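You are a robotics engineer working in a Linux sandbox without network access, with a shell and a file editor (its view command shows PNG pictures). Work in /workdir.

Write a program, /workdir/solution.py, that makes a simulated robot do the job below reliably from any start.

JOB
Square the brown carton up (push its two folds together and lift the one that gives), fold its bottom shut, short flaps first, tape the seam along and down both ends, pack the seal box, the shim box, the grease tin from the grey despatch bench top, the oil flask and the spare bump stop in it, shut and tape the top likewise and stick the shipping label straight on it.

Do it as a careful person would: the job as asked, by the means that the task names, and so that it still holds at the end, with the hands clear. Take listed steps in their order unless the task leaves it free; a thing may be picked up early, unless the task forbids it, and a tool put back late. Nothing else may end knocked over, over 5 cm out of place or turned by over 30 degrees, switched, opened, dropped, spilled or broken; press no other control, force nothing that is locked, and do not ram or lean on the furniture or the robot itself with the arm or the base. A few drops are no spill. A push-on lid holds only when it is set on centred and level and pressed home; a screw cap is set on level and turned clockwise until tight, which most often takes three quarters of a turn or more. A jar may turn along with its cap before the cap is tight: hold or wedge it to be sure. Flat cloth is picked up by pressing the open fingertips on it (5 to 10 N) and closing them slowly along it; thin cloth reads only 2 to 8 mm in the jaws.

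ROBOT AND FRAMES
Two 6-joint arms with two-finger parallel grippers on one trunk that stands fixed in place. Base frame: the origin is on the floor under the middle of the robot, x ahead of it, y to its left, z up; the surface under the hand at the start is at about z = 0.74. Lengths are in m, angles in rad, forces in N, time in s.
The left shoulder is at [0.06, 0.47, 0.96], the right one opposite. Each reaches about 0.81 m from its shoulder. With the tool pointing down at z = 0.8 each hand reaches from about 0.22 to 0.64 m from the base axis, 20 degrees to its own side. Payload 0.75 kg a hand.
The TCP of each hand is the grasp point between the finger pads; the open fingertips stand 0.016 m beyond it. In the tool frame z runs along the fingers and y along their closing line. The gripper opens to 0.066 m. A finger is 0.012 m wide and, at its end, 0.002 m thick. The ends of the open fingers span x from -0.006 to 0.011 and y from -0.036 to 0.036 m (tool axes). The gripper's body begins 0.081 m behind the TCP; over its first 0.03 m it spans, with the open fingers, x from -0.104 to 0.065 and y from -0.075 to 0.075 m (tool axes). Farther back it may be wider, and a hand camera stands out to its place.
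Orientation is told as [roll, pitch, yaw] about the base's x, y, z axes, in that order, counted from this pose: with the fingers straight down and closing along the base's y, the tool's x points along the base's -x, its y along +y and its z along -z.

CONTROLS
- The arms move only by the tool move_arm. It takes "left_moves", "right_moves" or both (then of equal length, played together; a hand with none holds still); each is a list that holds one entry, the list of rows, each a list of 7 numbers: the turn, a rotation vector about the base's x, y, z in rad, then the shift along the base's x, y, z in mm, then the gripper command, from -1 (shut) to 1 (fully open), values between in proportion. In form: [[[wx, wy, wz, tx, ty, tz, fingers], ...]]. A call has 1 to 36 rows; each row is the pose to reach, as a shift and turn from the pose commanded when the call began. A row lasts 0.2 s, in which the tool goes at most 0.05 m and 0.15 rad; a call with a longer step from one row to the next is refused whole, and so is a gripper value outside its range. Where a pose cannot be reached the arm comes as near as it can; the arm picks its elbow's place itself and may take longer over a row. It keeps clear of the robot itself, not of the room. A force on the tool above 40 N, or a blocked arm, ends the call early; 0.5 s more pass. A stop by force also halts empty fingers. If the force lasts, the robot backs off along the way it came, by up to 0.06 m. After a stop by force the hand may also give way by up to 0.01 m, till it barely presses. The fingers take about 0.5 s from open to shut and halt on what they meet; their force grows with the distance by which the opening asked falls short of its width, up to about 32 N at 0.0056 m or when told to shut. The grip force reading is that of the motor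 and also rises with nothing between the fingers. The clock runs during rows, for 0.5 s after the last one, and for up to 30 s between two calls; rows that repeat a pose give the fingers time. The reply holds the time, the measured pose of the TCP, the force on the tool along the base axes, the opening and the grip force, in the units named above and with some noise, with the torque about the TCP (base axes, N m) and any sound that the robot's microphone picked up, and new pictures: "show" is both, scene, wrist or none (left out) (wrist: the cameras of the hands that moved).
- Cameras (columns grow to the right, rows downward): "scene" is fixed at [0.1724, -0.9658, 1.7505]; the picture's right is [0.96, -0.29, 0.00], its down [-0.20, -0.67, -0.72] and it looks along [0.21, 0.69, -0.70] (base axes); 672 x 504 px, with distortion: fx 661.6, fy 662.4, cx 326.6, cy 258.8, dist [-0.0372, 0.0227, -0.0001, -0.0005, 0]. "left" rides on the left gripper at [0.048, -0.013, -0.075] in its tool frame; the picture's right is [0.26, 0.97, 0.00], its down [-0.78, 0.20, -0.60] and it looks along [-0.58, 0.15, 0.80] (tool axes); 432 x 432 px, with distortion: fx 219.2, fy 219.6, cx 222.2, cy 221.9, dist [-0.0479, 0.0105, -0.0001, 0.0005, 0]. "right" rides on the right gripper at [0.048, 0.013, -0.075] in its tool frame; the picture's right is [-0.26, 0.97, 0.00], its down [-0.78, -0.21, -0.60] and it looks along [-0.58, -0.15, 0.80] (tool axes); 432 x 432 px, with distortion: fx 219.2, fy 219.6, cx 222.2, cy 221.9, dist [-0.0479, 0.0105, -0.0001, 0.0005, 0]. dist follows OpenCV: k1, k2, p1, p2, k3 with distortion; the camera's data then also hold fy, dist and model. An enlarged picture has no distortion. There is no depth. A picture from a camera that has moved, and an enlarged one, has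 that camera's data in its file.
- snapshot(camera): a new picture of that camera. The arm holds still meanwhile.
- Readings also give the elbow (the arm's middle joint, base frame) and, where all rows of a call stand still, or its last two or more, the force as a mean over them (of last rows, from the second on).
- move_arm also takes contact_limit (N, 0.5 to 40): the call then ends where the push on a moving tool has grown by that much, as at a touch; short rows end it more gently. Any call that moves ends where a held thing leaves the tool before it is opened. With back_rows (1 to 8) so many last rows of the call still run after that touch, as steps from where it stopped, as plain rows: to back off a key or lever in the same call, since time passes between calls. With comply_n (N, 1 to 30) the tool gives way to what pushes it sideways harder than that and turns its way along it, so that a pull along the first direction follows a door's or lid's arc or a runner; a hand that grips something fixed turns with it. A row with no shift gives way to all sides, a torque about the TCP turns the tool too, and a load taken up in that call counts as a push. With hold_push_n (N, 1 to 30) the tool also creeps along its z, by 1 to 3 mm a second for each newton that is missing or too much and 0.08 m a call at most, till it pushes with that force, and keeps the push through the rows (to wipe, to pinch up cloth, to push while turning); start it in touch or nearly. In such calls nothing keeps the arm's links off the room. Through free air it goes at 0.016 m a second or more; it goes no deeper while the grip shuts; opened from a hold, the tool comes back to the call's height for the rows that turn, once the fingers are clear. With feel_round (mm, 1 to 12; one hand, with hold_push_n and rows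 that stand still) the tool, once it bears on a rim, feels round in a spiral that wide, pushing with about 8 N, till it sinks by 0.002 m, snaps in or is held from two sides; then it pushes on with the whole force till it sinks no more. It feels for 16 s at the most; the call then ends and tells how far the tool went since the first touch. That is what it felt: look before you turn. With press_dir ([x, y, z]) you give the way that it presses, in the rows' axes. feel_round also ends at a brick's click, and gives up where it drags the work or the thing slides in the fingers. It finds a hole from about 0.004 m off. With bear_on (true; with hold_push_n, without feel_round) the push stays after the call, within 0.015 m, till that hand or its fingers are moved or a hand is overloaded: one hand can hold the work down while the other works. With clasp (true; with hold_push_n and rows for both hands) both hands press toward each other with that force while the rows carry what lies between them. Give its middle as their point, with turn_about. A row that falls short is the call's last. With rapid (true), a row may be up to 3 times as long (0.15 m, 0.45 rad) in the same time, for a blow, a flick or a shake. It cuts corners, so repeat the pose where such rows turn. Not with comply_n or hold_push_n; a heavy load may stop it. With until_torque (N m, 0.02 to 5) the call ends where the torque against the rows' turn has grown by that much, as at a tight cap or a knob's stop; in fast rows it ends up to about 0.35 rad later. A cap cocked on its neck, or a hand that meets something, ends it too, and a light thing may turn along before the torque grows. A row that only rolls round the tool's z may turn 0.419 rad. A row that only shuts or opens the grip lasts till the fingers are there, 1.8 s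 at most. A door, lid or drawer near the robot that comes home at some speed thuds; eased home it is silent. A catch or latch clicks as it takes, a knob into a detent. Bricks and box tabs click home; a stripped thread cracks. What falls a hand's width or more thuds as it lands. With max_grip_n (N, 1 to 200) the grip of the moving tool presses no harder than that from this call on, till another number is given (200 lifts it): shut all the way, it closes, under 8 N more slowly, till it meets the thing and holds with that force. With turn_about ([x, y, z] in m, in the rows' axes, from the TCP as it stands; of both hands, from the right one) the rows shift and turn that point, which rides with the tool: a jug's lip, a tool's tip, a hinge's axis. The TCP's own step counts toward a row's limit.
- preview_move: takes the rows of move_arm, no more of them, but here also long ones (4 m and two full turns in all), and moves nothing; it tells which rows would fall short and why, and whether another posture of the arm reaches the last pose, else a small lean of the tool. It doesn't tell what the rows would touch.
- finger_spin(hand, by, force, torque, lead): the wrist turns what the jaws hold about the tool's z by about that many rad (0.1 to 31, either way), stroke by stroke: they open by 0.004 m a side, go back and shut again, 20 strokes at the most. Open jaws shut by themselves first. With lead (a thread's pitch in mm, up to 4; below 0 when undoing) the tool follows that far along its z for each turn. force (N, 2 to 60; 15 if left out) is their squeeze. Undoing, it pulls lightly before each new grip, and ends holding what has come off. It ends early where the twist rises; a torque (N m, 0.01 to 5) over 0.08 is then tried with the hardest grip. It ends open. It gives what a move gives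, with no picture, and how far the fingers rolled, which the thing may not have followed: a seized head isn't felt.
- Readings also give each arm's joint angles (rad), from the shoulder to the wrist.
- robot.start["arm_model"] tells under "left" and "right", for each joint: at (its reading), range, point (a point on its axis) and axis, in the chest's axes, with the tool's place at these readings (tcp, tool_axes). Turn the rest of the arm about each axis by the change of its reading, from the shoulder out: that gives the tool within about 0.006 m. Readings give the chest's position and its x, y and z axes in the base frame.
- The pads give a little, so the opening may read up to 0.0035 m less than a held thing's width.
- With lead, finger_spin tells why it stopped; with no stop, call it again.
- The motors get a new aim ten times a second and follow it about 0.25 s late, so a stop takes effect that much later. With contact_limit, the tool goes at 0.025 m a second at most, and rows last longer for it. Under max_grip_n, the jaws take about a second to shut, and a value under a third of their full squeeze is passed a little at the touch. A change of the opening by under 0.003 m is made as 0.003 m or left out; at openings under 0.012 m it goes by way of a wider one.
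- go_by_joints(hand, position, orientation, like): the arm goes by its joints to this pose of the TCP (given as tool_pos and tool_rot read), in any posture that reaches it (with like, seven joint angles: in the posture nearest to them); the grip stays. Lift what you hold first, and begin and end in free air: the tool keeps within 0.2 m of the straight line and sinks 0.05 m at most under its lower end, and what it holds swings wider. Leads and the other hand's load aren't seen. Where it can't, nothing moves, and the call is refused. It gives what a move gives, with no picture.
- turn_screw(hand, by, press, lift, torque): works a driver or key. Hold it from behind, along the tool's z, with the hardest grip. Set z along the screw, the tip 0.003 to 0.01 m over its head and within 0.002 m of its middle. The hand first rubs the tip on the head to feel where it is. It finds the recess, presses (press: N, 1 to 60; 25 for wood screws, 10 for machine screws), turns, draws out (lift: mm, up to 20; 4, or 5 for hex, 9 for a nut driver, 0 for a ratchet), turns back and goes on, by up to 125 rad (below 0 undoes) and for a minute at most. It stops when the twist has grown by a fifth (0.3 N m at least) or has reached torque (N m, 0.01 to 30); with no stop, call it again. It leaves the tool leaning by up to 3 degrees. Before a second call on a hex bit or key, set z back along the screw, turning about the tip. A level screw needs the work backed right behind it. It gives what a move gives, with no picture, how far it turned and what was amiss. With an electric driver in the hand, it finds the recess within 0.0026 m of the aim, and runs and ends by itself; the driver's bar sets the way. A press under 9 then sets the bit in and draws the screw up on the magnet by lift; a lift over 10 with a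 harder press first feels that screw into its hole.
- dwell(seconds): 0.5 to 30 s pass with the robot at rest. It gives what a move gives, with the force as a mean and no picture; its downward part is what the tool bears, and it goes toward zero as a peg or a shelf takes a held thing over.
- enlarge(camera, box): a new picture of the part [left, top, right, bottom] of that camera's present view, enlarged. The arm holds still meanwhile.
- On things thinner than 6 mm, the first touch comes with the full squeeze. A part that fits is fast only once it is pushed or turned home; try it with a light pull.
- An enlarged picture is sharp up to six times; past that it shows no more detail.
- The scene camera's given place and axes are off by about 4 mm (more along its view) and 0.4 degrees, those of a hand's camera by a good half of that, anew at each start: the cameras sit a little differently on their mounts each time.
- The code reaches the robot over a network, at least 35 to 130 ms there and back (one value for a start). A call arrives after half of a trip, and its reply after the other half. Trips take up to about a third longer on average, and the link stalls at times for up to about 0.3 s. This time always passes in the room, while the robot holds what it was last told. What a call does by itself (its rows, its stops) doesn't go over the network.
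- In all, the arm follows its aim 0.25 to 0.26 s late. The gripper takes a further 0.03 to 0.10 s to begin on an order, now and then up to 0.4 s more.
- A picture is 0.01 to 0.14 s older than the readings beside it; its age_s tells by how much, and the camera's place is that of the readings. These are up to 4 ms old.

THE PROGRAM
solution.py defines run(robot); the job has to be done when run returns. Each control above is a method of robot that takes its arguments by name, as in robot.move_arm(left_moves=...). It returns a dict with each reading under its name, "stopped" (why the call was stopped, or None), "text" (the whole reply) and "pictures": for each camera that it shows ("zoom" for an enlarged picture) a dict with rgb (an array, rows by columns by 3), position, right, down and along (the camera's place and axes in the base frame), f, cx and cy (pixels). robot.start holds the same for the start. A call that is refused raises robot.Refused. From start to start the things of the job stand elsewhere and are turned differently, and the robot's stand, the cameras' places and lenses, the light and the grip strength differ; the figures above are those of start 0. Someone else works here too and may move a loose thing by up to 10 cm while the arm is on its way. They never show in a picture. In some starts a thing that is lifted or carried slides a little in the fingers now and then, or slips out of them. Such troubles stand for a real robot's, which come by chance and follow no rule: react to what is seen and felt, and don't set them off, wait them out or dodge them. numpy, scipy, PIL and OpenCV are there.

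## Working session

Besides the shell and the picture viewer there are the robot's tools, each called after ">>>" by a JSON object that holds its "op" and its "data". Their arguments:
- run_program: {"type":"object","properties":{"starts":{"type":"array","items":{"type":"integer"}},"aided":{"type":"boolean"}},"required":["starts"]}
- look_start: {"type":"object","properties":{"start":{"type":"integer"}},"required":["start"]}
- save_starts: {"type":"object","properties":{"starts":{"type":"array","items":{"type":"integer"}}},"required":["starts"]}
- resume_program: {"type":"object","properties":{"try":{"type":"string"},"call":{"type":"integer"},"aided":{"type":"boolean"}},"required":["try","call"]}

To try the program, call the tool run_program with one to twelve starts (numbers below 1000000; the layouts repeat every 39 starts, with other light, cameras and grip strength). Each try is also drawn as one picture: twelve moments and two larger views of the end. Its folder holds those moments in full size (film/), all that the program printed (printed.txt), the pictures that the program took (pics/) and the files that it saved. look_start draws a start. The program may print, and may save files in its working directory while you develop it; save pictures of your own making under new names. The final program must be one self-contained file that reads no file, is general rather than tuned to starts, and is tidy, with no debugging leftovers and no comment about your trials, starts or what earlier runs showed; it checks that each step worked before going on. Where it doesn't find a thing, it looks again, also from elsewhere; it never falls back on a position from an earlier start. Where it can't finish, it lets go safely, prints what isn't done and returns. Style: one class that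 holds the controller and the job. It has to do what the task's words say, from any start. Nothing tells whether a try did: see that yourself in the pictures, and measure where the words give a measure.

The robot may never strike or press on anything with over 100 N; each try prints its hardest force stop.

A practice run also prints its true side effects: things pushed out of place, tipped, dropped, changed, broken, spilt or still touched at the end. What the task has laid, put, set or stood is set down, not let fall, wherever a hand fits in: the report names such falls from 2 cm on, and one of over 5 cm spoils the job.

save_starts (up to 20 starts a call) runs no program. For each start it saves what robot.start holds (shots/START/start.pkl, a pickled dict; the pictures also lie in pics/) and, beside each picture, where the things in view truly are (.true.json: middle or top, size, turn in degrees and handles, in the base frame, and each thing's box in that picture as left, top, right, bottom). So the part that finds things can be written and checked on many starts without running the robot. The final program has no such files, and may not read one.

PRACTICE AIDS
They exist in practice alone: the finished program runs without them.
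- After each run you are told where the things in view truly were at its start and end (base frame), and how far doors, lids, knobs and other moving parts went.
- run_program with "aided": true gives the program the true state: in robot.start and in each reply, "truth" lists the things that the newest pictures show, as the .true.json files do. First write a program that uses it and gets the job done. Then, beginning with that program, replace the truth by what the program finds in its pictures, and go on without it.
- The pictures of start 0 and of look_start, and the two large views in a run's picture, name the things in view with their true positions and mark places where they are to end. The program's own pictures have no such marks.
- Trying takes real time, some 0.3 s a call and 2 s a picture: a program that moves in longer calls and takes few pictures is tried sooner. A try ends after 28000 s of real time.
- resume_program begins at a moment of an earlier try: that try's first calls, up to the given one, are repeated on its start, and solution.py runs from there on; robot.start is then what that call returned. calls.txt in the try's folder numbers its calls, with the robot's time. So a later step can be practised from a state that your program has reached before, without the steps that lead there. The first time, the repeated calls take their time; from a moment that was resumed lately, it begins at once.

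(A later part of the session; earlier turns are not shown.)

```bash
cd /workdir && cat src/c_motion.py src/d_look.py
```

```text
class Packer:
    """Moves the two arms, looks through the cameras and does the job."""

    def __init__(self, robot):
        self.robot = robot
        self.state = dict(robot.start)
        self.errors = {camera: np.zeros(18) for camera in CAMERAS}
        self.way = {hand: np.zeros(6) for hand in SIDE}
        self.grip = {hand: 1.0 for hand in SIDE}
        self.goal = {hand: self.tool(hand) for hand in SIDE}
        self.aim, self.command, self.places, self.held, self.upset = {}, {}, {}, {}, False
        self.blocks = {"bench": (pose([0.7, 0, 0.37]), [0.48, 2, 0.37]), "stand": (pose([-0.2, 0, 0.415]), [0.383, 0.61, 0.415]),
                       "board": board(pose([0.53, -0.15, TABLE]), 0.45), "unseen": (pose([0.45, -0.2, TABLE]), [0.3, 0.7, 0.085])}
        self.blocks.update({hand + " shoulder": (pose(shoulder(hand) - 0.04 * Z), [0.055, 0.055, 0.09]) for hand in SIDE})
        self.rest_free(SIDE)
        self.mount = {hand: inverse(self.reading(hand)) @ camera_pose(robot.start["pictures"][hand]) for hand in SIDE}
        self.grey = {camera: np.float32([140, 145, 155]) for camera in CAMERAS}

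    # ------------------------------------------------------------ readings

    def call(self, name, **arguments):
        reply = getattr(self.robot, name)(**arguments)
        self.state.update(reply)
        return reply

    def reading(self, hand):
        turn = Rotation.from_euler("xyz", self.state[hand + "_tool_rot"]).as_matrix()
        return pose(self.state[hand + "_tool_pos"], turn @ TOOL_DOWN)

    def joints(self, hand):
        return joints_for(hand, self.reading(hand))[0]

    def tool(self, hand):
        """Where the tool truly is."""
        return true_pose(hand, self.errors[hand], self.joints(hand))

    def posture(self, hand, frame, near=np.zeros(6)):
        """Joint readings at which the tool is truly at frame, and their margin."""
        errors = self.errors[hand]
        joints, margin = joints_for(hand, inverse(arm_foot(hand, errors)) @ frame, near)
        return joints - errors[:6], margin

    def solve(self, hand, frame, near):
        joints, margin = self.posture(hand, frame, near)
        if margin < -0.1:
            raise Trouble(f"the {hand} arm cannot reach {frame[:3, 3].round(2)}")
        return joints

    # ------------------------------------------------------------ moving

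    def rest_free(self, hands):
        """These hands touch nothing, so their readings tell where their commands lie."""
        for hand in hands:
            self.aim[hand] = self.joints(hand)
            self.command[hand] = forward(hand, self.aim[hand] + lag(hand, self.aim[hand], self.way[hand]))

    def play(self, rows, grip, **options):
        """Sends the arms through rows of joint angles."""
        self.grip.update(grip or {})
        for first in range(0, len(next(iter(rows.values()))), 36):
            moves = {}
            for hand in rows:
                start, steps = self.command[hand], []
                for joints in rows[hand][first:first + 36]:
                    self.way[hand] = np.clip(self.way[hand] + (joints - self.aim[hand]) / 0.002, -1, 1)
                    step = difference(self.command[hand], forward(hand, joints + lag(hand, joints, self.way[hand])))
                    step /= max(1, np.linalg.norm(step[:3]) / 0.049, np.linalg.norm(step[3:]) / 0.148)
                    self.aim[hand], self.command[hand] = joints, nudged(self.command[hand], step)
                    step = difference(start, self.command[hand])
                    steps.append(np.r_[step[3:], 1000 * step[:3], self.grip[hand]].tolist())
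                moves[hand + "_moves"] = [steps]
            reply = self.call("move_arm", **moves, **options)
            if reply["stopped"]:
                for hand in SIDE:
                    self.aim[hand], self.command[hand] = self.joints(hand), self.reading(hand)
                    self.goal[hand] = self.tool(hand)
                raise Trouble(f"a move was stopped ({reply['stopped']})")
            self.rest_free([hand for hand in rows if f"{hand} hand out of reach" in reply["text"]])

    def move(self, speed=0.15, spin=0.6, grip=None, rest=1, free=(), options=None, **paths):
        """Takes each named hand along straight lines through its pose or poses, both in step.

        The hands in free touch nothing at the end.
        """
        paths = {hand: list(np.reshape(path, (-1, 4, 4))) for hand, path in paths.items()}
        legs = max([1] + [len(path) for path in paths.values()])
        for hand in grip or {}:
            paths.setdefault(hand, [self.goal[hand]] * legs)
        times, routes, rows = np.full(legs, 1e-3), {}, {}
        for hand, path in paths.items():
            routes[hand] = [true_pose(hand, self.errors[hand], self.aim[hand])] + path
            steps = np.array([difference(a, b) for a, b in zip(routes[hand], path)])
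            times = np.max([times, np.linalg.norm(steps[:, :3], axis=1) / speed,
                            np.linalg.norm(steps[:, 3:], axis=1) / spin], axis=0)
        clock = np.linspace(0, times.sum(), int(times.sum() / 0.2) + 2)[1:]
        marks = np.r_[np.interp(clock, np.r_[0, np.cumsum(times)], np.arange(legs + 1)), [legs] * rest]
        for hand, route in routes.items():
            joints, rows[hand] = self.aim[hand], []
            for mark in marks:
                leg = min(int(mark), legs - 1)
                joints = self.solve(hand, blend(route[leg], route[leg + 1], mark - leg), joints)
                rows[hand].append(joints)
        self.goal.update({hand: path[-1] for hand, path in paths.items()})
        self.play(rows, grip, **(options or {}))
        self.rest_free(free)

    def swing(self, grip=None, **targets):
        """Takes each named hand through free air by its joints to its pose."""
        ends, count = {}, 1
        self.goal.update(targets)
        for hand, frame in targets.items():
            start, end = self.aim[hand], self.solve(hand, frame, np.zeros(6))
            way = [forward(hand, joints) for joints in np.linspace(start, end, 11)]
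            steps = np.array([difference(a, b) for a, b in zip(way, way[1:])])
            count = max(count, 10 * np.linalg.norm(steps[:, :3], axis=1).max() / 0.045,
                        10 * np.linalg.norm(steps[:, 3:], axis=1).max() / 0.14, np.abs(end - start).max() / 0.2)
            ends[hand] = start, end
        rows = {hand: [*np.linspace(start, end, int(count) + 2)[1:], end] for hand, (start, end) in ends.items()}
        self.play(rows, grip)
        self.rest_free(targets)

    def balls(self, hand, joints):
        """Middles and radii of balls that cover an arm and what it holds."""
        load = []
        if hand in self.held:
            name, frame = self.held[hand]
            load = [[*apply(frame, ball[:3]), ball[3]] for ball in thing_balls(name)]
        middles, radii = arm_balls(hand, joints + self.errors[hand][:6], 0.033 * (self.grip[hand] + 1), load)
        return apply(arm_foot(hand, self.errors[hand]), middles), radii

    def clearance(self, hand, joints, other):
        """The gap between an arm and anything known on the bench or the other arm, at these joint angles of both."""
        middles, radii = self.balls(hand, joints)
        others, sizes = self.balls(OTHER[hand], other)
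        gaps = np.linalg.norm(middles[:, None] - others, axis=2).T - sizes[:, None] - 0.02
        return (np.vstack([gaps] + [block_gap(block, middles) for block in self.blocks.values()]) - radii).min()

    def travel(self, grip=None, margin=0.025, **targets):
        """Takes each named hand straight up, over whatever lies between, and straight down to its pose."""
        starts, ends = {}, {}
        ways = {hand: np.linspace(self.aim[hand], self.solve(hand, targets[hand], np.zeros(6)) if hand in targets else self.aim[hand], 15)
                for hand in SIDE}
        for hand, target in targets.items():
            best = None
            for up, down in sorted(np.ndindex(6, 6), key=sum):
                start = leaned(hand, shifted(self.goal[hand], 0.05 * up * Z)) if up else self.goal[hand]
                end = leaned(hand, shifted(target, 0.05 * down * Z)) if down else target
                if min(room(hand, [self.goal[hand], start]) if up else 0, room(hand, [end, target])) < -0.05:
                    continue
                way = np.linspace(self.solve(hand, start, self.aim[hand]), self.solve(hand, end, np.zeros(6)), 15)
                gaps = np.array([self.clearance(hand, *both) for both in zip(way, ways[OTHER[hand]])])
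                short = (np.minimum(margin, np.minimum(gaps[0] + RAMP, gaps[-1] + RAMP[::-1])) - gaps).max()
                if best is None or short < best[0]:
                    best = short, start, end, way
                if short <= 0:
                    break
            if best is None or best[0] > margin:
                raise Trouble(f"the {hand} hand has no free way to {target[:3, 3].round(2)}")
            _, starts[hand], ends[hand], ways[hand] = best
        if any(starts[hand] is not self.goal[hand] for hand in targets):
            self.move(free=targets, speed=0.2, rest=0, **starts)
        self.swing(grip, **ends)
        if any(ends[hand] is not targets[hand] for hand in targets):
            self.move(free=targets, **targets)

    def offset(self, hand):
        """Where the tool is, counted from its goal."""
        return (self.tool(hand) - self.goal[hand])[:3, 3]

    def settle(self, *hands):
        """Brings hands that touch nothing exactly to their goals."""
        for _ in range(2):
            off = [hand for hand in hands if np.linalg.norm(self.offset(hand)) > 0.002]
            if off:
                self.move(free=off, **{hand: self.goal[hand] for hand in off})

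    def back_off(self, hand, distance):
        return leaned(hand, self.goal[hand] @ pose(-distance * Z))

    def raised(self, hand, height):
        return leaned(hand, shifted(self.goal[hand], height * Z))

    def span(self):
        """The distance between the two hands' fingertips."""
        return np.linalg.norm(apply(self.tool("left"), FINGERTIP) - apply(self.tool("right"), FINGERTIP))

    def opening(self, hand):
        return self.state[hand + "_opening"]

    # ------------------------------------------------------------ looking

    def picture(self, camera, box=None):
        """A view through a camera, with the parts that the arms hide marked as not known."""
        if camera in SIDE:
            self.call("dwell", seconds=0.5)
        if box is None:
            reply = self.call("snapshot", camera=camera)
        else:
            reply = self.call("enlarge", camera=camera, box=[int(edge) for edge in box])
        picture = next(iter(reply["pictures"].values()))
        lens, rgb = straighten(picture)
        view = dict(lens=lens, camera=camera, mount=camera_pose(picture))
        if camera in SIDE:
            view.update(joints=self.joints(camera), mount=inverse(self.reading(camera)) @ view["mount"])
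        eye, hidden = self.eye(view), np.zeros(rgb.shape[:2], np.uint8)
        grey = bench_colour(view, eye, rgb)
        self.grey[camera] = self.grey[camera] if grey is None else grey
        view.update(colour_maps(rgb / self.grey[camera]))
        for hand in SIDE:
            if hand == camera:
                for side in (-1, 1):
                    finger = (FINGER_HULL + self.opening(hand) / 2 * Y) * [1, side, 1]
                    fill_hull(hidden, project(view, inverse(self.tool(hand)) @ eye, finger))
                continue
            for middle, radius in zip(*arm_balls(hand, self.joints(hand), self.opening(hand))):
                depth = (middle - eye[:3, 3]) @ eye[:3, 2]
                if depth > 0.02:
                    size = (radius + 0.015) / depth * view["lens"][0, 0]
                    cv2.circle(hidden, np.clip(project(view, eye, middle), -9000, 9000).astype(int).tolist(), int(size), 1, -1)
        hidden &= (view["value"] < 0.7) & (view["tape"] < 0.5)
        view["known"] = 1 - cv2.dilate(hidden, np.ones((5, 5))).astype(np.float32)
        return view

    def eye(self, view, errors=None):
        """Where the view's camera truly was."""
        camera = view["camera"]
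        errors = (errors or self.errors)[camera]
        mount = nudged(view["mount"], errors[12:])
        return true_pose(camera, errors, view["joints"]) @ mount if camera in SIDE else mount

    def above(self, views, names, height, low, high, step):
        return from_above(views, [self.eye(view) for view in views], names, height, low, high, step)

    def facing(self, hand, place, target, roll=0.0):
        """Tool pose with the hand's camera at place and target in the part of its picture that the fingers leave free."""
        mount = self.mount[hand]
        sight = axes(mount[:3, :3] @ [0, -0.4, 1], X)
        home = unit((shoulder(hand) - place) * [1, 1, 0])
        turn = axes(np.asarray(target) - place, rot(Z * roll) @ home - 0.3 * Z) @ sight.T
        return pose(place - turn @ mount[:3, 3], turn)

    def viewpoints(self, hand, target, places, rolls=(0, 0.6, -0.6, 1.2, -1.2), other=None):
        """Those poses for a look at target from these places that the arm can take in free air."""
        other = self.aim[OTHER[hand]] if other is None else joints_for(OTHER[hand], other)[0]
        for place in places:
            for roll in rolls:
                frame = self.facing(hand, np.array(place, float), target, roll)
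                joints, margin = joints_for(hand, frame)
                if margin > 0.12 and self.clearance(hand, joints, other) > 0.035:
                    yield frame

    def look(self, hand, target, places):
        """A view of target from the first of these places that the hand can get to, as a list."""
        for frame in self.viewpoints(hand, target, places):
            self.travel(grip={hand: 1}, **{hand: frame})
            return [self.picture(hand)]
        return []

    def withdraw(self, *hands):
        """Takes hands up and to their own sides."""
        self.travel(**{hand: pose([0.26, 0.36 * SIDE[hand] - 0.12, 1.06], TOOL_DOWN) for hand in hands})

    def overview(self):
        """Views that together show the whole bench."""
        views = []
        for hand, targets in (("right", [(0.42, -0.6), (0.48, -0.22)]), ("left", [(0.36, -0.04), (0.55, 0.2), (0.32, 0.28)])):
            for x, y in targets:
                places = [(x - back, y + SIDE[hand] * 0.04, z) for back in (0.06, 0.1, 0.15) for z in (1.14, 1.2)]
                views += self.look(hand, [x, y, TABLE], places)
            self.withdraw(hand)
        return views + [self.picture("scene")]

    def views_of(self, target, hands, turn=0.0):
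        """Views of target by these hands, each from its own side, and by the scene camera."""
        frames = {}
        for hand in hands:
            way = bearing(shoulder(hand) - target) + SIDE[hand] * turn
            places = [target + out * heading(way + aside) + up * Z
                      for out, up in ((0.25, 0.29), (0.29, 0.26), (0.19, 0.35)) for aside in (0, 0.4, -0.4)]
            for frame in islice(self.viewpoints(hand, target, places, other=frames.get(OTHER[hand])), 1):
                frames[hand] = frame
        if frames:
            self.travel(grip=dict.fromkeys(frames, 1), **frames)
        return [self.picture(camera) for camera in [*frames, "scene"]]

    def calibrate(self, views):
        """Finds the flat carton and, from views of it in many postures, how the arms and cameras truly stand."""
        views = list(views)
        maps, grid, _ = self.above(views, ["card"], TABLE + 0.007, (0.05, -0.75), (0.8, 0.25), 0.005)
        score, fold = match(maps, grid, BLANK, np.arange(-170, -9, 4) * DEG)
        if score < 0.4:
            raise Trouble("the flat carton was not found")
        middle, fold = fold[:3, 3], fold @ pose([-(LENGTH + WIDTH) / 2, 0, -0.007])
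        chance = np.random.default_rng(0)
        for hand in ("right", "left"):
            places = middle + chance.uniform([-0.28, -0.3, 0.22], [0.06, 0.36, 0.42], (150, 3))
            frames = list(self.viewpoints(hand, middle, places, (-1.3, -0.6, 0, 0.6, 1.3)))
            postures = np.array([joints_for(hand, frame)[0] for frame in frames]) * [2, 2, 2, 1, 1, 0.7]
            nearest, chosen = np.linalg.norm(postures - postures.mean(axis=0), axis=1), []
            for _ in range(7):
                chosen.append(nearest.argmax())
                nearest = np.minimum(nearest, np.linalg.norm(postures - postures[chosen[-1]], axis=1))
            for k in sorted(chosen, key=lambda k: postures[k, 5]):
                self.travel(**{hand: frames[k]})
                views.append(self.picture(hand))
            self.withdraw(hand)

        seen = {hand: np.r_[np.zeros(12), camera_shift([view for view in views if view["camera"] == hand]), 0, 0, 0] for hand in SIDE}

        def errors(x):
            return {"left": seen["left"] + x[4:22], "right": seen["right"] + x[22:40], "scene": np.r_[np.zeros(12), x[40:]]}

        def scene(x):
            corner = 2 * DEG + x[3]
            return carton_panels(lying(slid(fold, x), corner), corner), [self.eye(view, errors(x)) for view in views]

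        arm = [0.012] * 3 + [0.05] * 3 + [0.007] * 3 + [0.01] * 3 + [0.0005] * 3 + [0.005] * 3
        spread = [0.05, 0.05, 0.2, 0.004] + arm + arm + [0.005] * 3 + [0.007] * 3
        x, share = fit_outline(views, scene, spread, (0.06, 0.04, 0.02, 0.01, 0.005, 0.003, 0.002))
        if share < 0.5:
            raise Trouble("the cameras' views of the flat carton do not agree")
        self.errors = errors(x)
        self.goal = {hand: self.tool(hand) for hand in SIDE}
        self.note_carton(lying(slid(fold, x), 2 * DEG), 2 * DEG, np.zeros(8))

    def note_carton(self, frame, corner, flaps):
        self.carton, self.corner, self.flaps = grounded(frame, corner, flaps), corner, np.array(flaps)
        self.blocks["carton"] = carton_block(self.carton, corner, flaps)

    def locate(self, hands=SIDE, corner=0.1, flaps=0.05):
        """Looks where the carton is and how it is folded. Corner and flaps tell how unsure these angles are."""

        def state(x):
            angles = self.corner + x[3], self.flaps + np.r_[x[4:], np.zeros(4)]
            return grounded(slid(self.carton, x), *angles), *angles

        for turn in (0, 0.6, -0.5):
            views = self.views_of(self.carton[:3, 3], hands, turn)
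            spread = np.r_[0.03, 0.03, 0.15, corner, np.broadcast_to(flaps, 4)] * (1 + 3 * abs(turn))
            x, share = fit_shape(views, [self.eye(view) for view in views], lambda x: carton_panels(*state(x)), ("card", "tape"), spread)
            if share > 0.45:
                self.note_carton(*state(x))
                return share
        raise Trouble("the carton was not found in the shape that it should have")

    def find(self, name, views, low, high, step, angles):
        """Where a thing stands on the bench within these bounds, or None."""
        length, width, height, pattern = THINGS[name]
        maps, grid, _ = self.above(views, {part[0] for part in pattern}, TABLE + height, low, high, step)
        score, frame = match(maps, grid, pattern, [0] if length == width else angles)
        return shifted(frame, -height * Z) if score > 0.52 else None

    def find_near(self, name, views, place, within=0.13, degrees=180):
        """Finds a thing near a place and heading, first roughly and then closely, and notes where it is."""
        size, angles = THINGS[name][0] + 0.02, bearing(place[:, 0]) + np.arange(-degrees, degrees + 1, 10) * DEG
        place = self.find(name, views, place[:2, 3] - size - within, place[:2, 3] + size + within, 0.003, angles)
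        if place is not None:
            angles = bearing(place[:, 0]) + np.arange(-10, 10.1) * DEG
            place = self.find(name, views, place[:2, 3] - size, place[:2, 3] + size, 0.0012, angles)
        if place is not None:
            self.places[name], self.blocks[name] = place, thing_block(name, place)
        return place

    def spot(self, name):
        """Looks for a thing from close by where it was last, then from elsewhere, then all over the bench."""
        if name in self.places:
            target = apply(self.places[name], THINGS[name][2] * Z)
            hand = min(SIDE, key=lambda hand: np.linalg.norm(target - shoulder(hand)) - 0.03 * SIDE[hand])
            way = bearing(shoulder(hand) - target)
            for aside, height in ((0, 0.25), (1.2, 0.32), (-1.2, 0.32)):
                places = [target + out * heading(way + aside) + height * Z for out in (0.04, 0.08, 0.12, 0.17, 0.22)]
                if self.find_near(name, self.look(hand, target, places), self.places[name]) is not None:
                    return self.places[name]
        if self.find_near(name, self.overview(), pose([0.45, -0.55 if name == "tape gun" else 0, TABLE]), 0.45) is None:
            raise Trouble(f"the {name} was not found")
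        return self.places[name]
```

```bash
cd /workdir && cat src/a_geom.py src/g_tape.py
```

```text
from contextlib import suppress
from itertools import islice, product

import cv2
import numpy as np
from scipy.ndimage import map_coordinates
from scipy.spatial.transform import Rotation

X, Y, Z = np.eye(3)
DEG = np.pi / 180
CUBE = np.array(list(np.ndindex(2, 2, 2))) * 2.0 - 1
TABLE = 0.74
SIDE = {"left": 1, "right": -1}
CAMERAS = ("left", "right", "scene")
OTHER = {"left": "right", "right": "left"}
RAMP = 0.006 * np.arange(15)
JOINT_LOW = np.array([-3.05, -1.815, 0.035, -3.05, 0.2, -3.05])
JOINT_HIGH = np.array([3.05, 1.22, 3.106, 3.05, 2.199, 3.05])
STIFFNESS = np.array([50, 250, 260, 75, 250, 8.6])
TOOL_DOWN = np.diag([-1.0, 1.0, -1.0])
FINGERTIP = np.array([0.0025, 0.0, 0.016])
FINGER_EDGES = np.array([[0.0104, 0.0412, 0.004], [0.0086, 0.0332, 0.016], [-0.0017, 0.0332, 0.016], [-0.0038, 0.0332, 0.004]])
FINGER_HULL = np.array([[x, y, z] for z, xs, ys in ((0.018, (-0.004, 0.011), (-0.002, 0.005)), (-0.042, (-0.027, 0.027), (-0.002, 0.03)),
                                                    (-0.068, (-0.027, 0.027), (0, 0.03))) for x in xs for y in ys])
FINGER_BALLS = [(0.001, 0.011, 0.005), (0.004, -0.004, 0.01), (0.007, -0.024, 0.016), (0.011, -0.048, 0.022)]

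# Carton: inner length and width, card thickness, and for the long and the short sides the
# crease's distance from the walls' middle and the flap's length.
LENGTH, WIDTH, CARD = 0.24, 0.17, 0.0035
CREASE, FLAP, SLOT = (0.051, 0.047), (0.085, 0.086), 0.004
ON_FLAPS, ON_END = CREASE[0] + FLAP[0], CREASE[0] + CARD
OPEN, SHUT = np.zeros(4), np.full(4, np.pi / 2)
LABEL_Y = 0.038

# Each item's place in the carton, clear of the short flaps' sweep, and the hand's lean (degrees) that lets it in.
SLOTS = {"seal box": ((-0.005, -0.04, 0), 16), "shim box": ((0.08, -0.04, 0), 36), "grease tin": ((-0.005, -0.04, 0.03), 24),
         "oil flask": ((0, 0.04, 0), 10), "spare bump stop": ((0, 0.04, 0.028), 20)}

# The tape gun in its own frame (x along the handle, z along the roll's axle): its roller, and balls that cover it.
ROLLER, GUN_LEAN = np.array([0.1415, -0.05, 0.029]), 53
AT_END, AT_TOP = LENGTH / 2 + CARD + 0.012, ON_END + 0.012
GUN_BALLS = np.array([[0.036, 0.01, 0.029, 0.056], [*ROLLER, 0.028], [0.1, -0.03, 0.029, 0.03], [-0.14, -0.0165, 0.029, 0.02]])

# Ranges of hue and saturation, and the least brightness against the bench.
COLOURS = {"card": ((24, 42), (0.2, 0.52), 0.15), "tape": ((20, 35.5), (0.53, 0.84), 0.3),
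           "orange": ((13, 28), (0.5, 2), 0.3), "red": ((-14, 11), (0.22, 2), 0.4), "green": ((120, 165), (0.17, 2), 0.25),
           "blue": ((208, 236), (0.2, 2), 0.6), "grey": ((-99, 399), (-1, 0.14), 0.66)}

# Patterns of things seen from above. A part is a colour map, a weight, a shape and the holes in that shape;
# a shape is a disc (x, y, radius) or a rectangle (x, y, half length, half width).
BLANK = [("card", 1, (0, 0, 0.205, 0.136)), ("card", -0.7, (0, 0, 0.245, 0.176), (0, 0, 0.205, 0.136))]
BOARD = [("light", 4, (0.006, 0, 0.006, 0.21)), ("light", -3, (-0.006, 0, 0.006, 0.21)), ("grey", 2, (-0.006, 0, 0.006, 0.21)),
         ("light", 1, (0.04, 0, 0.04, 0.21))]


def striped_box(colour, length, width):
    box, stripe = (0, 0, length, width), (0, 0.74 * width, length, 0.26 * width)
    white, around = (0, -0.26 * width, length, 0.74 * width), (0, -0.26 * width - 0.004, length + 0.006, 0.74 * width + 0.002)
    return [(colour, 1, stripe), (colour, -1, (0, 0.74 * width, length + 0.008, 0.26 * width + 0.008), stripe),
            ("light", 0.7, white), ("light", -0.7, around, box), (colour, -1, around)]


# Things on the bench: half length, half width, height and pattern.
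THINGS = {
    "seal box": (0.0375, 0.025, 0.032, striped_box("blue", 0.0375, 0.025)),
    "shim box": (0.0275, 0.02, 0.022, striped_box("red", 0.0275, 0.02)),
    "grease tin": (0.0255, 0.0255, 0.026, [("green", 1.4, (0, 0, 0.0255), (0, 0, 0.019)), ("green", -0.6, (0, 0, 0.011)),
                                           ("green", -0.7, (0, 0, 0.031), (0, 0, 0.0255))]),
    "oil flask": (0.047, 0.022, 0.03, [("blue", 1, (-0.011, 0, 0.036, 0.022), (-0.011, 0, 0.029, 0.015)),
                                       ("blue", -0.5, (-0.011, 0, 0.028, 0.014)), ("dark", 0.3, (0.04, 0, 0.006, 0.009)),
                                       ("blue", -0.5, (-0.011, 0, 0.042, 0.028), (-0.011, 0, 0.036, 0.022))]),
    "spare bump stop": (0.022, 0.022, 0.04, [("orange", 1, (0, 0, 0.019), (0, 0, 0.007)), ("orange", -0.6, (0, 0, 0.03), (0, 0, 0.022)),
                                             ("light", -0.1, (0, 0, 0.006)), ("light", 0.1, (0, 0, 0.018), (0, 0, 0.007)),
                                             ("dark", 0.3, (0, 0, 0.006)), ("dark", -0.3, (0, 0, 0.018), (0, 0, 0.007))]),
    "label": (0.057, 0.038, 0.075, [("light", 1.3, (0, 0, 0.057, 0.038), (0, 0, 0.05, 0.031)),
                                    ("light", -1.3, (0, 0, 0.064, 0.045), (0, 0, 0.057, 0.038)),
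                                    ("dark", 0.4, (0.025, 0, 0.056, 0.058), (0, 0, 0.06, 0.04))]),
    "tape gun": (0.1535, 0.0625, 0.05, [("red", 0.5, (0.036, 0.01, 0.037)), ("red", -0.4, (0.036, 0.01, 0.05), (0.036, 0.01, 0.038)),
                                        ("red", 0.7, (-0.089, -0.0165, 0.064, 0.0105)),
                                        ("red", -0.7, (-0.093, -0.0165, 0.068, 0.018), (-0.089, -0.0165, 0.064, 0.0105))]),
}


class Trouble(Exception):
    """A step of the job cannot be finished."""


# ---------------------------------------------------------------- geometry


def rot(vector):
    return cv2.Rodrigues(np.asarray(vector, float))[0]


def rotvec(matrix):
    return Rotation.from_matrix(matrix[:3, :3]).as_rotvec()


def unit(vector):
    return np.asarray(vector, float) / np.linalg.norm(vector)


def wrap(angle, period=2 * np.pi):
    return (angle + period / 2) % period - period / 2


def heading(angle):
    return np.array([np.cos(angle), np.sin(angle), 0.0])


def bearing(vector):
    return np.arctan2(vector[1], vector[0])


def pose(position=(0, 0, 0), axes=np.eye(3)):
    result = np.eye(4)
    result[:3, :3], result[:3, 3] = axes, position
    return result


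def inverse(frame):
    return pose(-frame[:3, :3].T @ frame[:3, 3], frame[:3, :3].T)


def apply(frame, points):
    return np.asarray(points, float) @ frame[:3, :3].T + frame[:3, 3]


def shifted(frame, step):
    return pose(step) @ frame


def turned(frame, vector, about):
    return pose(about - rot(vector) @ about, rot(vector)) @ frame


def nudged(frame, change):
    """The frame shifted by change[:3] and turned in its place by change[3:]."""
    return pose(frame[:3, 3] + change[:3], rot(change[3:]) @ frame[:3, :3])


def difference(start, end):
    return np.r_[end[:3, 3] - start[:3, 3], rotvec(end[:3, :3] @ start[:3, :3].T)]


def blend(start, end, share):
    return nudged(start, difference(start, end) * share)


def axes(z, x):
    """Axes with z as given and x as near as can be to the given one."""
    z = unit(z)
    x = unit(x - z * np.dot(x, z))
    return np.c_[x, np.cross(z, x), z]


def tip_pose(point, z, x):
    """Tool pose with the middle between the fingertips at point."""
    return pose(point, axes(z, x)) @ pose(-FINGERTIP)


def slope(towards, angle):
    """Direction that runs along towards and dips by angle."""
    return np.cos(angle) * unit(towards) - np.sin(angle) * Z


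# ---------------------------------------------------------------- arms


def shoulder(hand):
    return np.array([0.06, 0.47 * SIDE[hand], 0.96])


def chain(hand, joints):
    """Tool pose, elbow and wrist for the six joint angles."""
    turn = -SIDE[hand] * Z
    upper = rot(turn * joints[0]) @ rot(Y * joints[1])
    fore = upper @ rot(Y * joints[2])
    tool = fore @ rot(turn * joints[3]) @ rot(Y * joints[4]) @ rot(turn * joints[5])
    elbow = shoulder(hand) + upper @ [0.06, 0, 0.3]
    wrist = elbow + 0.3 * fore[:, 2]
    return pose(wrist + 0.2 * tool[:, 2], tool), elbow, wrist


def forward(hand, joints):
    return chain(hand, joints)[0]


def lag(hand, joints, way):
    """How far the soft joints trail their command, by weight and by friction, when turning that way."""

    def height(angles):
        tool, elbow, wrist = chain(hand, angles)
        return 0.3 * elbow[2] + 0.3 * wrist[2] + 0.4 * tool[2, 3]

    weight = np.array([height(joints + step) - height(joints) for step in 1e-4 * np.eye(6)]) / 1e-4
    friction = np.abs(weight) * [0, 0.029, 0.022, 0.02, 0, 0] + [0.0022, 0.0028, 0.003, 0.002, 0.004, 0.002]
    return weight * [0, 0.052, 0.037, 0.1, 0.04, 0] + way * friction


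def joints_for(hand, frame, near=np.zeros(6)):
    """Joint angles for a tool pose that follow on from near, and their margin (below 0: out of reach).

    The wrist is always bent the same way, so that it never has to pass through straight.
    """
    sign = -SIDE[hand]
    wrist = frame[:3, 3] - 0.2 * frame[:3, 2] - shoulder(hand)
    upper, crook, reach = np.hypot(0.06, 0.3), np.arctan2(0.06, 0.3), np.linalg.norm(wrist)
    bend = np.arccos(np.clip((reach**2 - upper**2 - 0.09) / (0.6 * upper), -1, 1))
    lean = np.arctan2(np.hypot(*wrist[:2]), wrist[2]) - np.arctan2(0.3 * np.sin(bend), upper + 0.3 * np.cos(bend))
    rest = (rot(Z * bearing(wrist)) @ rot(Y * (lean + bend))).T @ frame[:3, :3]
    joints = np.array([sign * bearing(wrist), lean - crook, bend + crook, sign * bearing(rest[:, 2]),
                       np.arccos(np.clip(rest[2, 2], -1, 1)), sign * bearing(rest[2] * [-1, 1, 0])])
    joints[[3, 5]] = near[[3, 5]] + wrap(joints[[3, 5]] - near[[3, 5]])
    return joints, min((joints - JOINT_LOW).min(), (JOINT_HIGH - joints).min(), 10 * (0.603 - reach))


def pressed(hand, frame, force, point=FINGERTIP):
    """The pose to aim at so that the soft arm, held up at frame, pushes with this force at a point of the tool."""
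    joints = joints_for(hand, frame)[0]
    levers = [apply(forward(hand, joints + step), point) - apply(frame, point) for step in 1e-4 * np.eye(6)]
    return forward(hand, joints + np.array(levers) @ force / 1e-4 / STIFFNESS)


def leaned(hand, frame):
    """The pose, leaned about its TCP towards the shoulder as far as the arm's length asks."""
    for _ in range(45):
        if np.linalg.norm(apply(frame, -0.2 * Z) - shoulder(hand)) <= 0.585 and joints_for(hand, frame)[0][1] < 1.17:
            break
        frame = nudged(frame, np.r_[0, 0, 0, 2 * DEG * unit(np.cross(shoulder(hand) - frame[:3, 3], frame[:3, 2]))])
    return frame


def room(hand, frames):
    """The arm's least margin on a way through these poses."""
    joints, least = joints_for(hand, frames[0])
    for start, end in zip(frames, frames[1:]):
        for share in (0.25, 0.5, 0.75, 1):
            joints, margin = joints_for(hand, blend(start, end, share), joints)
            least = min(least, margin)
    return least


def arm_balls(hand, joints, opening=0.066, load=()):
    """Middles and radii of balls that cover the fingers, what they hold, the hand and the forearm."""
    tool, elbow, wrist = chain(hand, joints)
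    balls = [*load, [0.052, 0, -0.08, 0.022], [-0.095, 0, -0.113, 0.028], [-0.055, 0, -0.113, 0.028],
             [-0.012, 0, -0.115, 0.034], [0, 0, -0.17, 0.034], [0, 0, -0.21, 0.042]]
    for y in (-1, 1):
        balls += [[0.0025, y * (opening / 2 + out), z, radius] for out, z, radius in FINGER_BALLS]
        balls += [[0, y * 0.062, -0.082, 0.02], [0, y * 0.025, -0.082, 0.02]]
    balls = np.array(balls)
    return np.r_[apply(tool, balls[:, :3]), np.linspace(wrist, elbow, 7)[1:]], np.r_[balls[:, 3], [0.045] * 6]


def block_gap(block, points):
    """Distances of points from a block (its frame and half sizes), below 0 inside it."""
    beyond = np.abs(apply(inverse(block[0]), points)) - block[1]
    return np.linalg.norm(np.maximum(beyond, 0), axis=-1) + np.minimum(beyond.max(axis=-1), 0)


def board(foot, half_width):
    """The block behind the face of the leaflet's board, which leans back from its foot."""
    return foot @ pose(axes=rot(Y * 36 * DEG)) @ pose([0.15, 0, 0.165]), [0.15, half_width, 0.165]


# ---------------------------------------------------------------- carton


def carton_panels(frame, corner=np.pi / 2, flaps=np.zeros(8)):
    """Middles, axes and half sizes of the four walls, the four upper and the four lower flaps.

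    The frame lies in the middle of the walls, x along the long ones and z along the creases between
    them. Each group runs -y, +x, +y, -x. Corner is the angle between the walls, 0 when flat.
    """
    across = np.array([np.cos(corner), np.sin(corner), 0.0])
    middles, turns, halves = np.zeros((12, 3)), np.zeros((12, 3, 3)), np.zeros((12, 3))
    for i in range(4):
        sign, short = (1 if i < 2 else -1), i % 2
        along, size = (sign * across, WIDTH) if short else (sign * X, LENGTH)
        foot = sign * X * LENGTH / 2 if short else -sign * across * WIDTH / 2
        out = np.array([along[1], -along[0], 0.0])
        middles[i], turns[i], halves[i] = foot + out * CARD / 2, [along, Z, out], [size / 2, CREASE[short], CARD / 2]
        for k, up in ((4 + i, Z), (8 + i, -Z)):
            cos, sin = np.cos(flaps[k - 4]), np.sin(flaps[k - 4])
            run, face = cos * up - sin * out, cos * out + sin * up
            middles[k] = foot + up * CREASE[short] + run * FLAP[short] / 2 + face * CARD / 2
            turns[k], halves[k] = [along, run, face], [size / 2 - SLOT, FLAP[short] / 2, CARD / 2]
    return apply(frame, middles), turns @ frame[:3, :3].T, halves


def lying(fold, corner):
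    """The carton's frame when it lies on a long wall whose left fold is at this frame on the bench."""
    return fold @ pose([(LENGTH + WIDTH * np.cos(corner)) / 2, 0, CARD + WIDTH / 2 * np.sin(corner)], np.c_[X, Z, -Y])


def standing(x, y, turn, height):
    return pose([x, y, TABLE + height], rot(Z * turn))


def corners(boxes):
    middles, turns, halves = boxes
    return middles[:, None] + (CUBE * halves[:, None]) @ turns


def grounded(frame, corner, flaps):
    """The carton's frame, raised or lowered until the carton rests on the bench."""
    return shifted(frame, (TABLE - corners(carton_panels(frame, corner, flaps))[..., 2].min()) * Z)


def carton_block(frame, corner, flaps):
    points = corners(carton_panels(np.eye(4), corner, flaps)).reshape(-1, 3)
    return frame @ pose((points.max(axis=0) + points.min(axis=0)) / 2), np.ptp(points, axis=0) / 2


def carton_points(frame, corner=np.pi / 2, flaps=np.zeros(8)):
    """Points spread over all the carton's panels."""
    middles, turns, halves = carton_panels(frame, corner, flaps)
    spots = np.array([[x, y, 0] for x in np.linspace(-1, 1, 7) for y in (-1, 0, 1)])
    return (middles[:, None] + (spots * halves[:, None]) @ turns).reshape(-1, 3)


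def thing_block(name, place):
    """The block that a thing takes up; the label's block is that of its feeder."""
    length, width, height, _ = THINGS[name]
    if name == "label":
        return place @ pose([0.0135, 0, height / 2]), np.array([0.072, 0.062, height / 2])
    return place @ pose(height / 2 * Z), np.array([length, width, height / 2])


def tape_boxes(gun):
    """Middles, axes and half sizes of boxes that make up the gun's roll and the tape that runs to its roller."""
    frames = [gun @ pose([0.036, 0.01, 0.029], rot(Z * angle)) for angle in np.arange(6) * np.pi / 6]
    frames = np.array(frames + [gun @ pose([0.106, -0.011, 0.029], rot(-Z * 62 * DEG)), gun @ pose(ROLLER)])
    halves = [[0.0516, 0.0138, 0.024]] * 6 + [[0.052, 0.001, 0.024], [0.011, 0.011, 0.024]]
    return frames[:, :3, 3], frames[:, :3, :3].transpose(0, 2, 1), np.array(halves)


def thing_balls(name):
    """Balls that cover a thing, in its own frame."""
    length, width, height, _ = THINGS[name]
    return GUN_BALLS if name == "tape gun" else [[x * (length - width), 0, height / 2, 1.3 * width] for x in (-1, 1)]


def slid(frame, change):
    """The frame shifted over the bench by change[:2] and turned about the upright by change[2]."""
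    return nudged(frame, np.r_[change[:2], 0, 0, 0, change[2]])

    # ------------------------------------------------------------ taping

    def take_gun(self):
        """Raises the tape gun's handle in a light grip, so that it pivots to a steep lean in the fingers, then grips it hard."""

        def choose(place):
            blocks = self.around("tape gun")
            return max((gun_grasp(lean) for lean in (40, 35, 30, 25, 20)), key=lambda grasp: self.merit("right", place @ grasp, blocks))

        self.pick("tape gun", "right", choose, 12)
        self.gun_picked = self.places["tape gun"] @ inverse(self.held["right"][1])
        if not self.holds("right"):
            self.release("right", 0.02)
            raise Trouble("the tape gun was not gripped")
        pivot = (GUN_LEAN + 5) * DEG - np.arccos(-self.gun_picked[2, 2])
        self.move(speed=0.05, rest=3, right=self.raised("right", 0.19 * np.sin(pivot)))
        self.move(grip={"right": -1}, rest=6, options={"max_grip_n": 200})
        self.move(speed=0.08, free=["right"], right=self.raised("right", 0.12))
        self.held["right"] = "tape gun", inverse(gun_grasp(GUN_LEAN))

    def sight_gun(self):
        """Holds the tape gun over the carton's far end, and sees how it has come to sit in the fingers."""
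        for station in ((0.16, 0.105), (0.13, 0.095), (0.18, 0.12)):
            grasp = inverse(self.held["right"][1])
            self.travel(right=leaned("right", gun_frame(self.carton, *station, 90) @ grasp))
            views, tool = [self.picture("left"), self.picture("scene")], self.tool("right")
            x, share = fit_shape(views, [self.eye(view) for view in views], lambda x: tape_boxes(tool @ inverse(nudged(grasp, x))),
                                 ("tape", "red"), [0.008, 0.002, 0.005, 0.01, 0.25, 0.01])
            if share > 0.3:
                self.held["right"] = "tape gun", inverse(nudged(grasp, x))
                return share
        raise Trouble("the tape gun was not seen in the hand")

    def return_gun(self):
        """Lays the tape gun back; its head comes down first and turns it level in the fingers."""
        self.travel(right=leaned("right", shifted(self.gun_picked, 0.12 * Z)))
        self.move(free=["right"], right=shifted(self.gun_picked, 0.06 * Z))
        self.move(speed=0.03, right=self.gun_picked)
        self.held["right"] = "tape gun", inverse(self.gun_picked) @ self.places["tape gun"]
        self.release("right", 0.022)
        self.move(free=["right"], right=[self.back_off("right", 0.025), shifted(self.back_off("right", 0.025), 0.12 * Z)])

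    def roll(self, *stations, speed=0.04):
        """Takes the gun's roller through stations (x, z, dip, push along x, push along z) of the carton; gives where it got to."""
        gun = self.held["right"][1]
        self.move(speed=speed, right=[pressed("right", gun_frame(self.carton, x + 0.001 * along, z + 0.0005 * up, dip) @ inverse(gun),
                                              self.carton[:3, :3] @ [along, 0, up], apply(gun, ROLLER))
                                      for x, z, dip, along, up in stations])
        return apply(inverse(self.carton) @ self.tool("right") @ gun, ROLLER)

    def tape_far_end(self):
        """Rolls the tape up the far end, feeling for the wall and its edge, and on to the top."""
        self.move(speed=0.04, left=on_long_flap("left", self.carton, 90, 0.028))
        self.roll((AT_END + 0.022, AT_TOP + 0.025, 90, 0, 0), (AT_END + 0.018, 0.016, 90, 0, 0), speed=0.08)
        self.rest_free(["right"])
        wall = self.roll((AT_END + 0.005, 0.009, 90, 0, 0), (AT_END, 0.009, 90, -2.5, 0), speed=0.025)[0]
        self.roll((wall, 0.009, 90, -4.5, 0), (wall, 0.045, 90, -4.5, 0), speed=0.03)
        for z in np.arange(-0.012, 0.03, 0.005):
            if self.roll((wall, AT_TOP + z, 90, -3.5, 0), speed=0.03)[0] < wall - 0.018:
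                break
        else:
            raise Trouble("the roller did not get over the far edge")
        self.roll((wall - 0.027, AT_TOP, 88, 0, -7), speed=0.025)
        if self.roll((0.04, AT_TOP, 80, -1, -8))[0] > 0.075:
            raise Trouble("the roller does not run along the seam")

    def tape_near_end(self):
        """Rolls the tape on along the seam and down the near end, and cuts it there."""
        level = self.roll((-0.03, AT_TOP, 60, -1, -7), (-0.08, AT_TOP, 36, -1, -6.5), (-0.1, AT_TOP, 35, -1, -6.5))[2]
        for x in np.arange(-0.115, -0.165, -0.005):
            x, _, z = self.roll((x, AT_TOP, 35, -1, -6), speed=0.03)
            if z < level - 0.01:
                break
        else:
            raise Trouble("the roller did not get over the near edge")
        wall = self.roll((x, 0.044, 35, 1, 0), (x + 0.003, 0.044, 35, 3, 0), speed=0.03)[0]
        self.roll((wall, 0.044, 35, 5, 0), (wall, 0.016, 35, 5, 0), speed=0.03)
        self.roll((wall, 0.017, 56, 3.5, 0))
        self.roll((-0.16, 0.017, 56, 0, 0), (-0.17, 0.12, 56, 0, 0), speed=0.06)
        self.rest_free(["right"])

    def run_tape(self):
        """Tapes the seam and both ends, while the left hand holds the carton: astride the seam, then beside it."""
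        carton = self.carton
        self.tape_far_end()
        lifted = on_long_flap("left", carton, 90, -0.012)
        self.move(speed=0.06, free=["left"], left=[lifted, shifted(lifted, carton[:3, :3] @ [-0.02, 0, 0.028])])
        self.move(free=["left"], left=beside_seam(carton, -0.025))
        self.move(speed=0.05, left=beside_seam(carton, 0.024))
        self.tape_near_end()
        self.move(speed=0.06, free=["left"], left=[beside_seam(carton, -0.012), leaned("left", shifted(beside_seam(carton, 0), 0.08 * Z + 0.05 * carton[:3, 1]))])

    def tape_shares(self):
        """How much of the far end's upper part, of the seam and of the near end's upper part is seen to be taped."""
        carton, views = self.carton, []
        for hand, end in (("right", 1), ("left", -1)):
            target = apply(carton, [end * (LENGTH / 2 - 0.01), 0, ON_END - 0.01])
            places = [target + carton[:3, :3] @ [end * out, SIDE[hand] * aside, up]
                      for out, aside, up in ((0.17, 0.04, 0.17), (0.15, 0.1, 0.17), (0.12, 0.16, 0.17), (0.09, 0.16, 0.22))]
            views += self.look(hand, target, places)
        views.append(self.picture("scene"))
        down = np.linspace([LENGTH / 2 + CARD, 0, ON_END - 0.012], [LENGTH / 2 + CARD, 0, ON_END - 0.036], 6)
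        seam = np.linspace([-0.106, 0, ON_END], [0.106, 0, ON_END], 40)
        shares = []
        for line, normal in ((down, X), (seam, Z), (down * [-1, 1, 1], -X)):
            points = apply(carton, line[:, None] + np.array([-0.006, 0.006, -0.06, -0.05, 0.05, 0.06])[:, None] * Y)
            taped = np.zeros((len(line), 2), bool)
            for view in views:
                eye = self.eye(view)
                if unit(eye[:3, 3] - points[0, 0]) @ carton[:3, :3] @ normal > 0.15:
                    saturation = sample(view["saturation"], project(view, eye, points))
                    taped |= saturation[:, :2] > max(0.45, np.median(saturation[:, 2:]) + 0.1)
            shares.append(taped.all(axis=1).mean())
        return np.array(shares)

    def seal(self):
        """Folds the long flaps over the short ones and tapes them."""
        self.shift(self.work_place)
        self.fold_long_flaps()
        self.spot("tape gun")
        self.take_gun()
        self.sight_gun()
        self.run_tape()
        self.return_gun()
        self.locate(corner=0.03, flaps=0.02)
        if (self.tape_shares() < [0.8, 0.92, 0.8]).any():
            raise Trouble("the tape does not cover the seam and both ends")
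```

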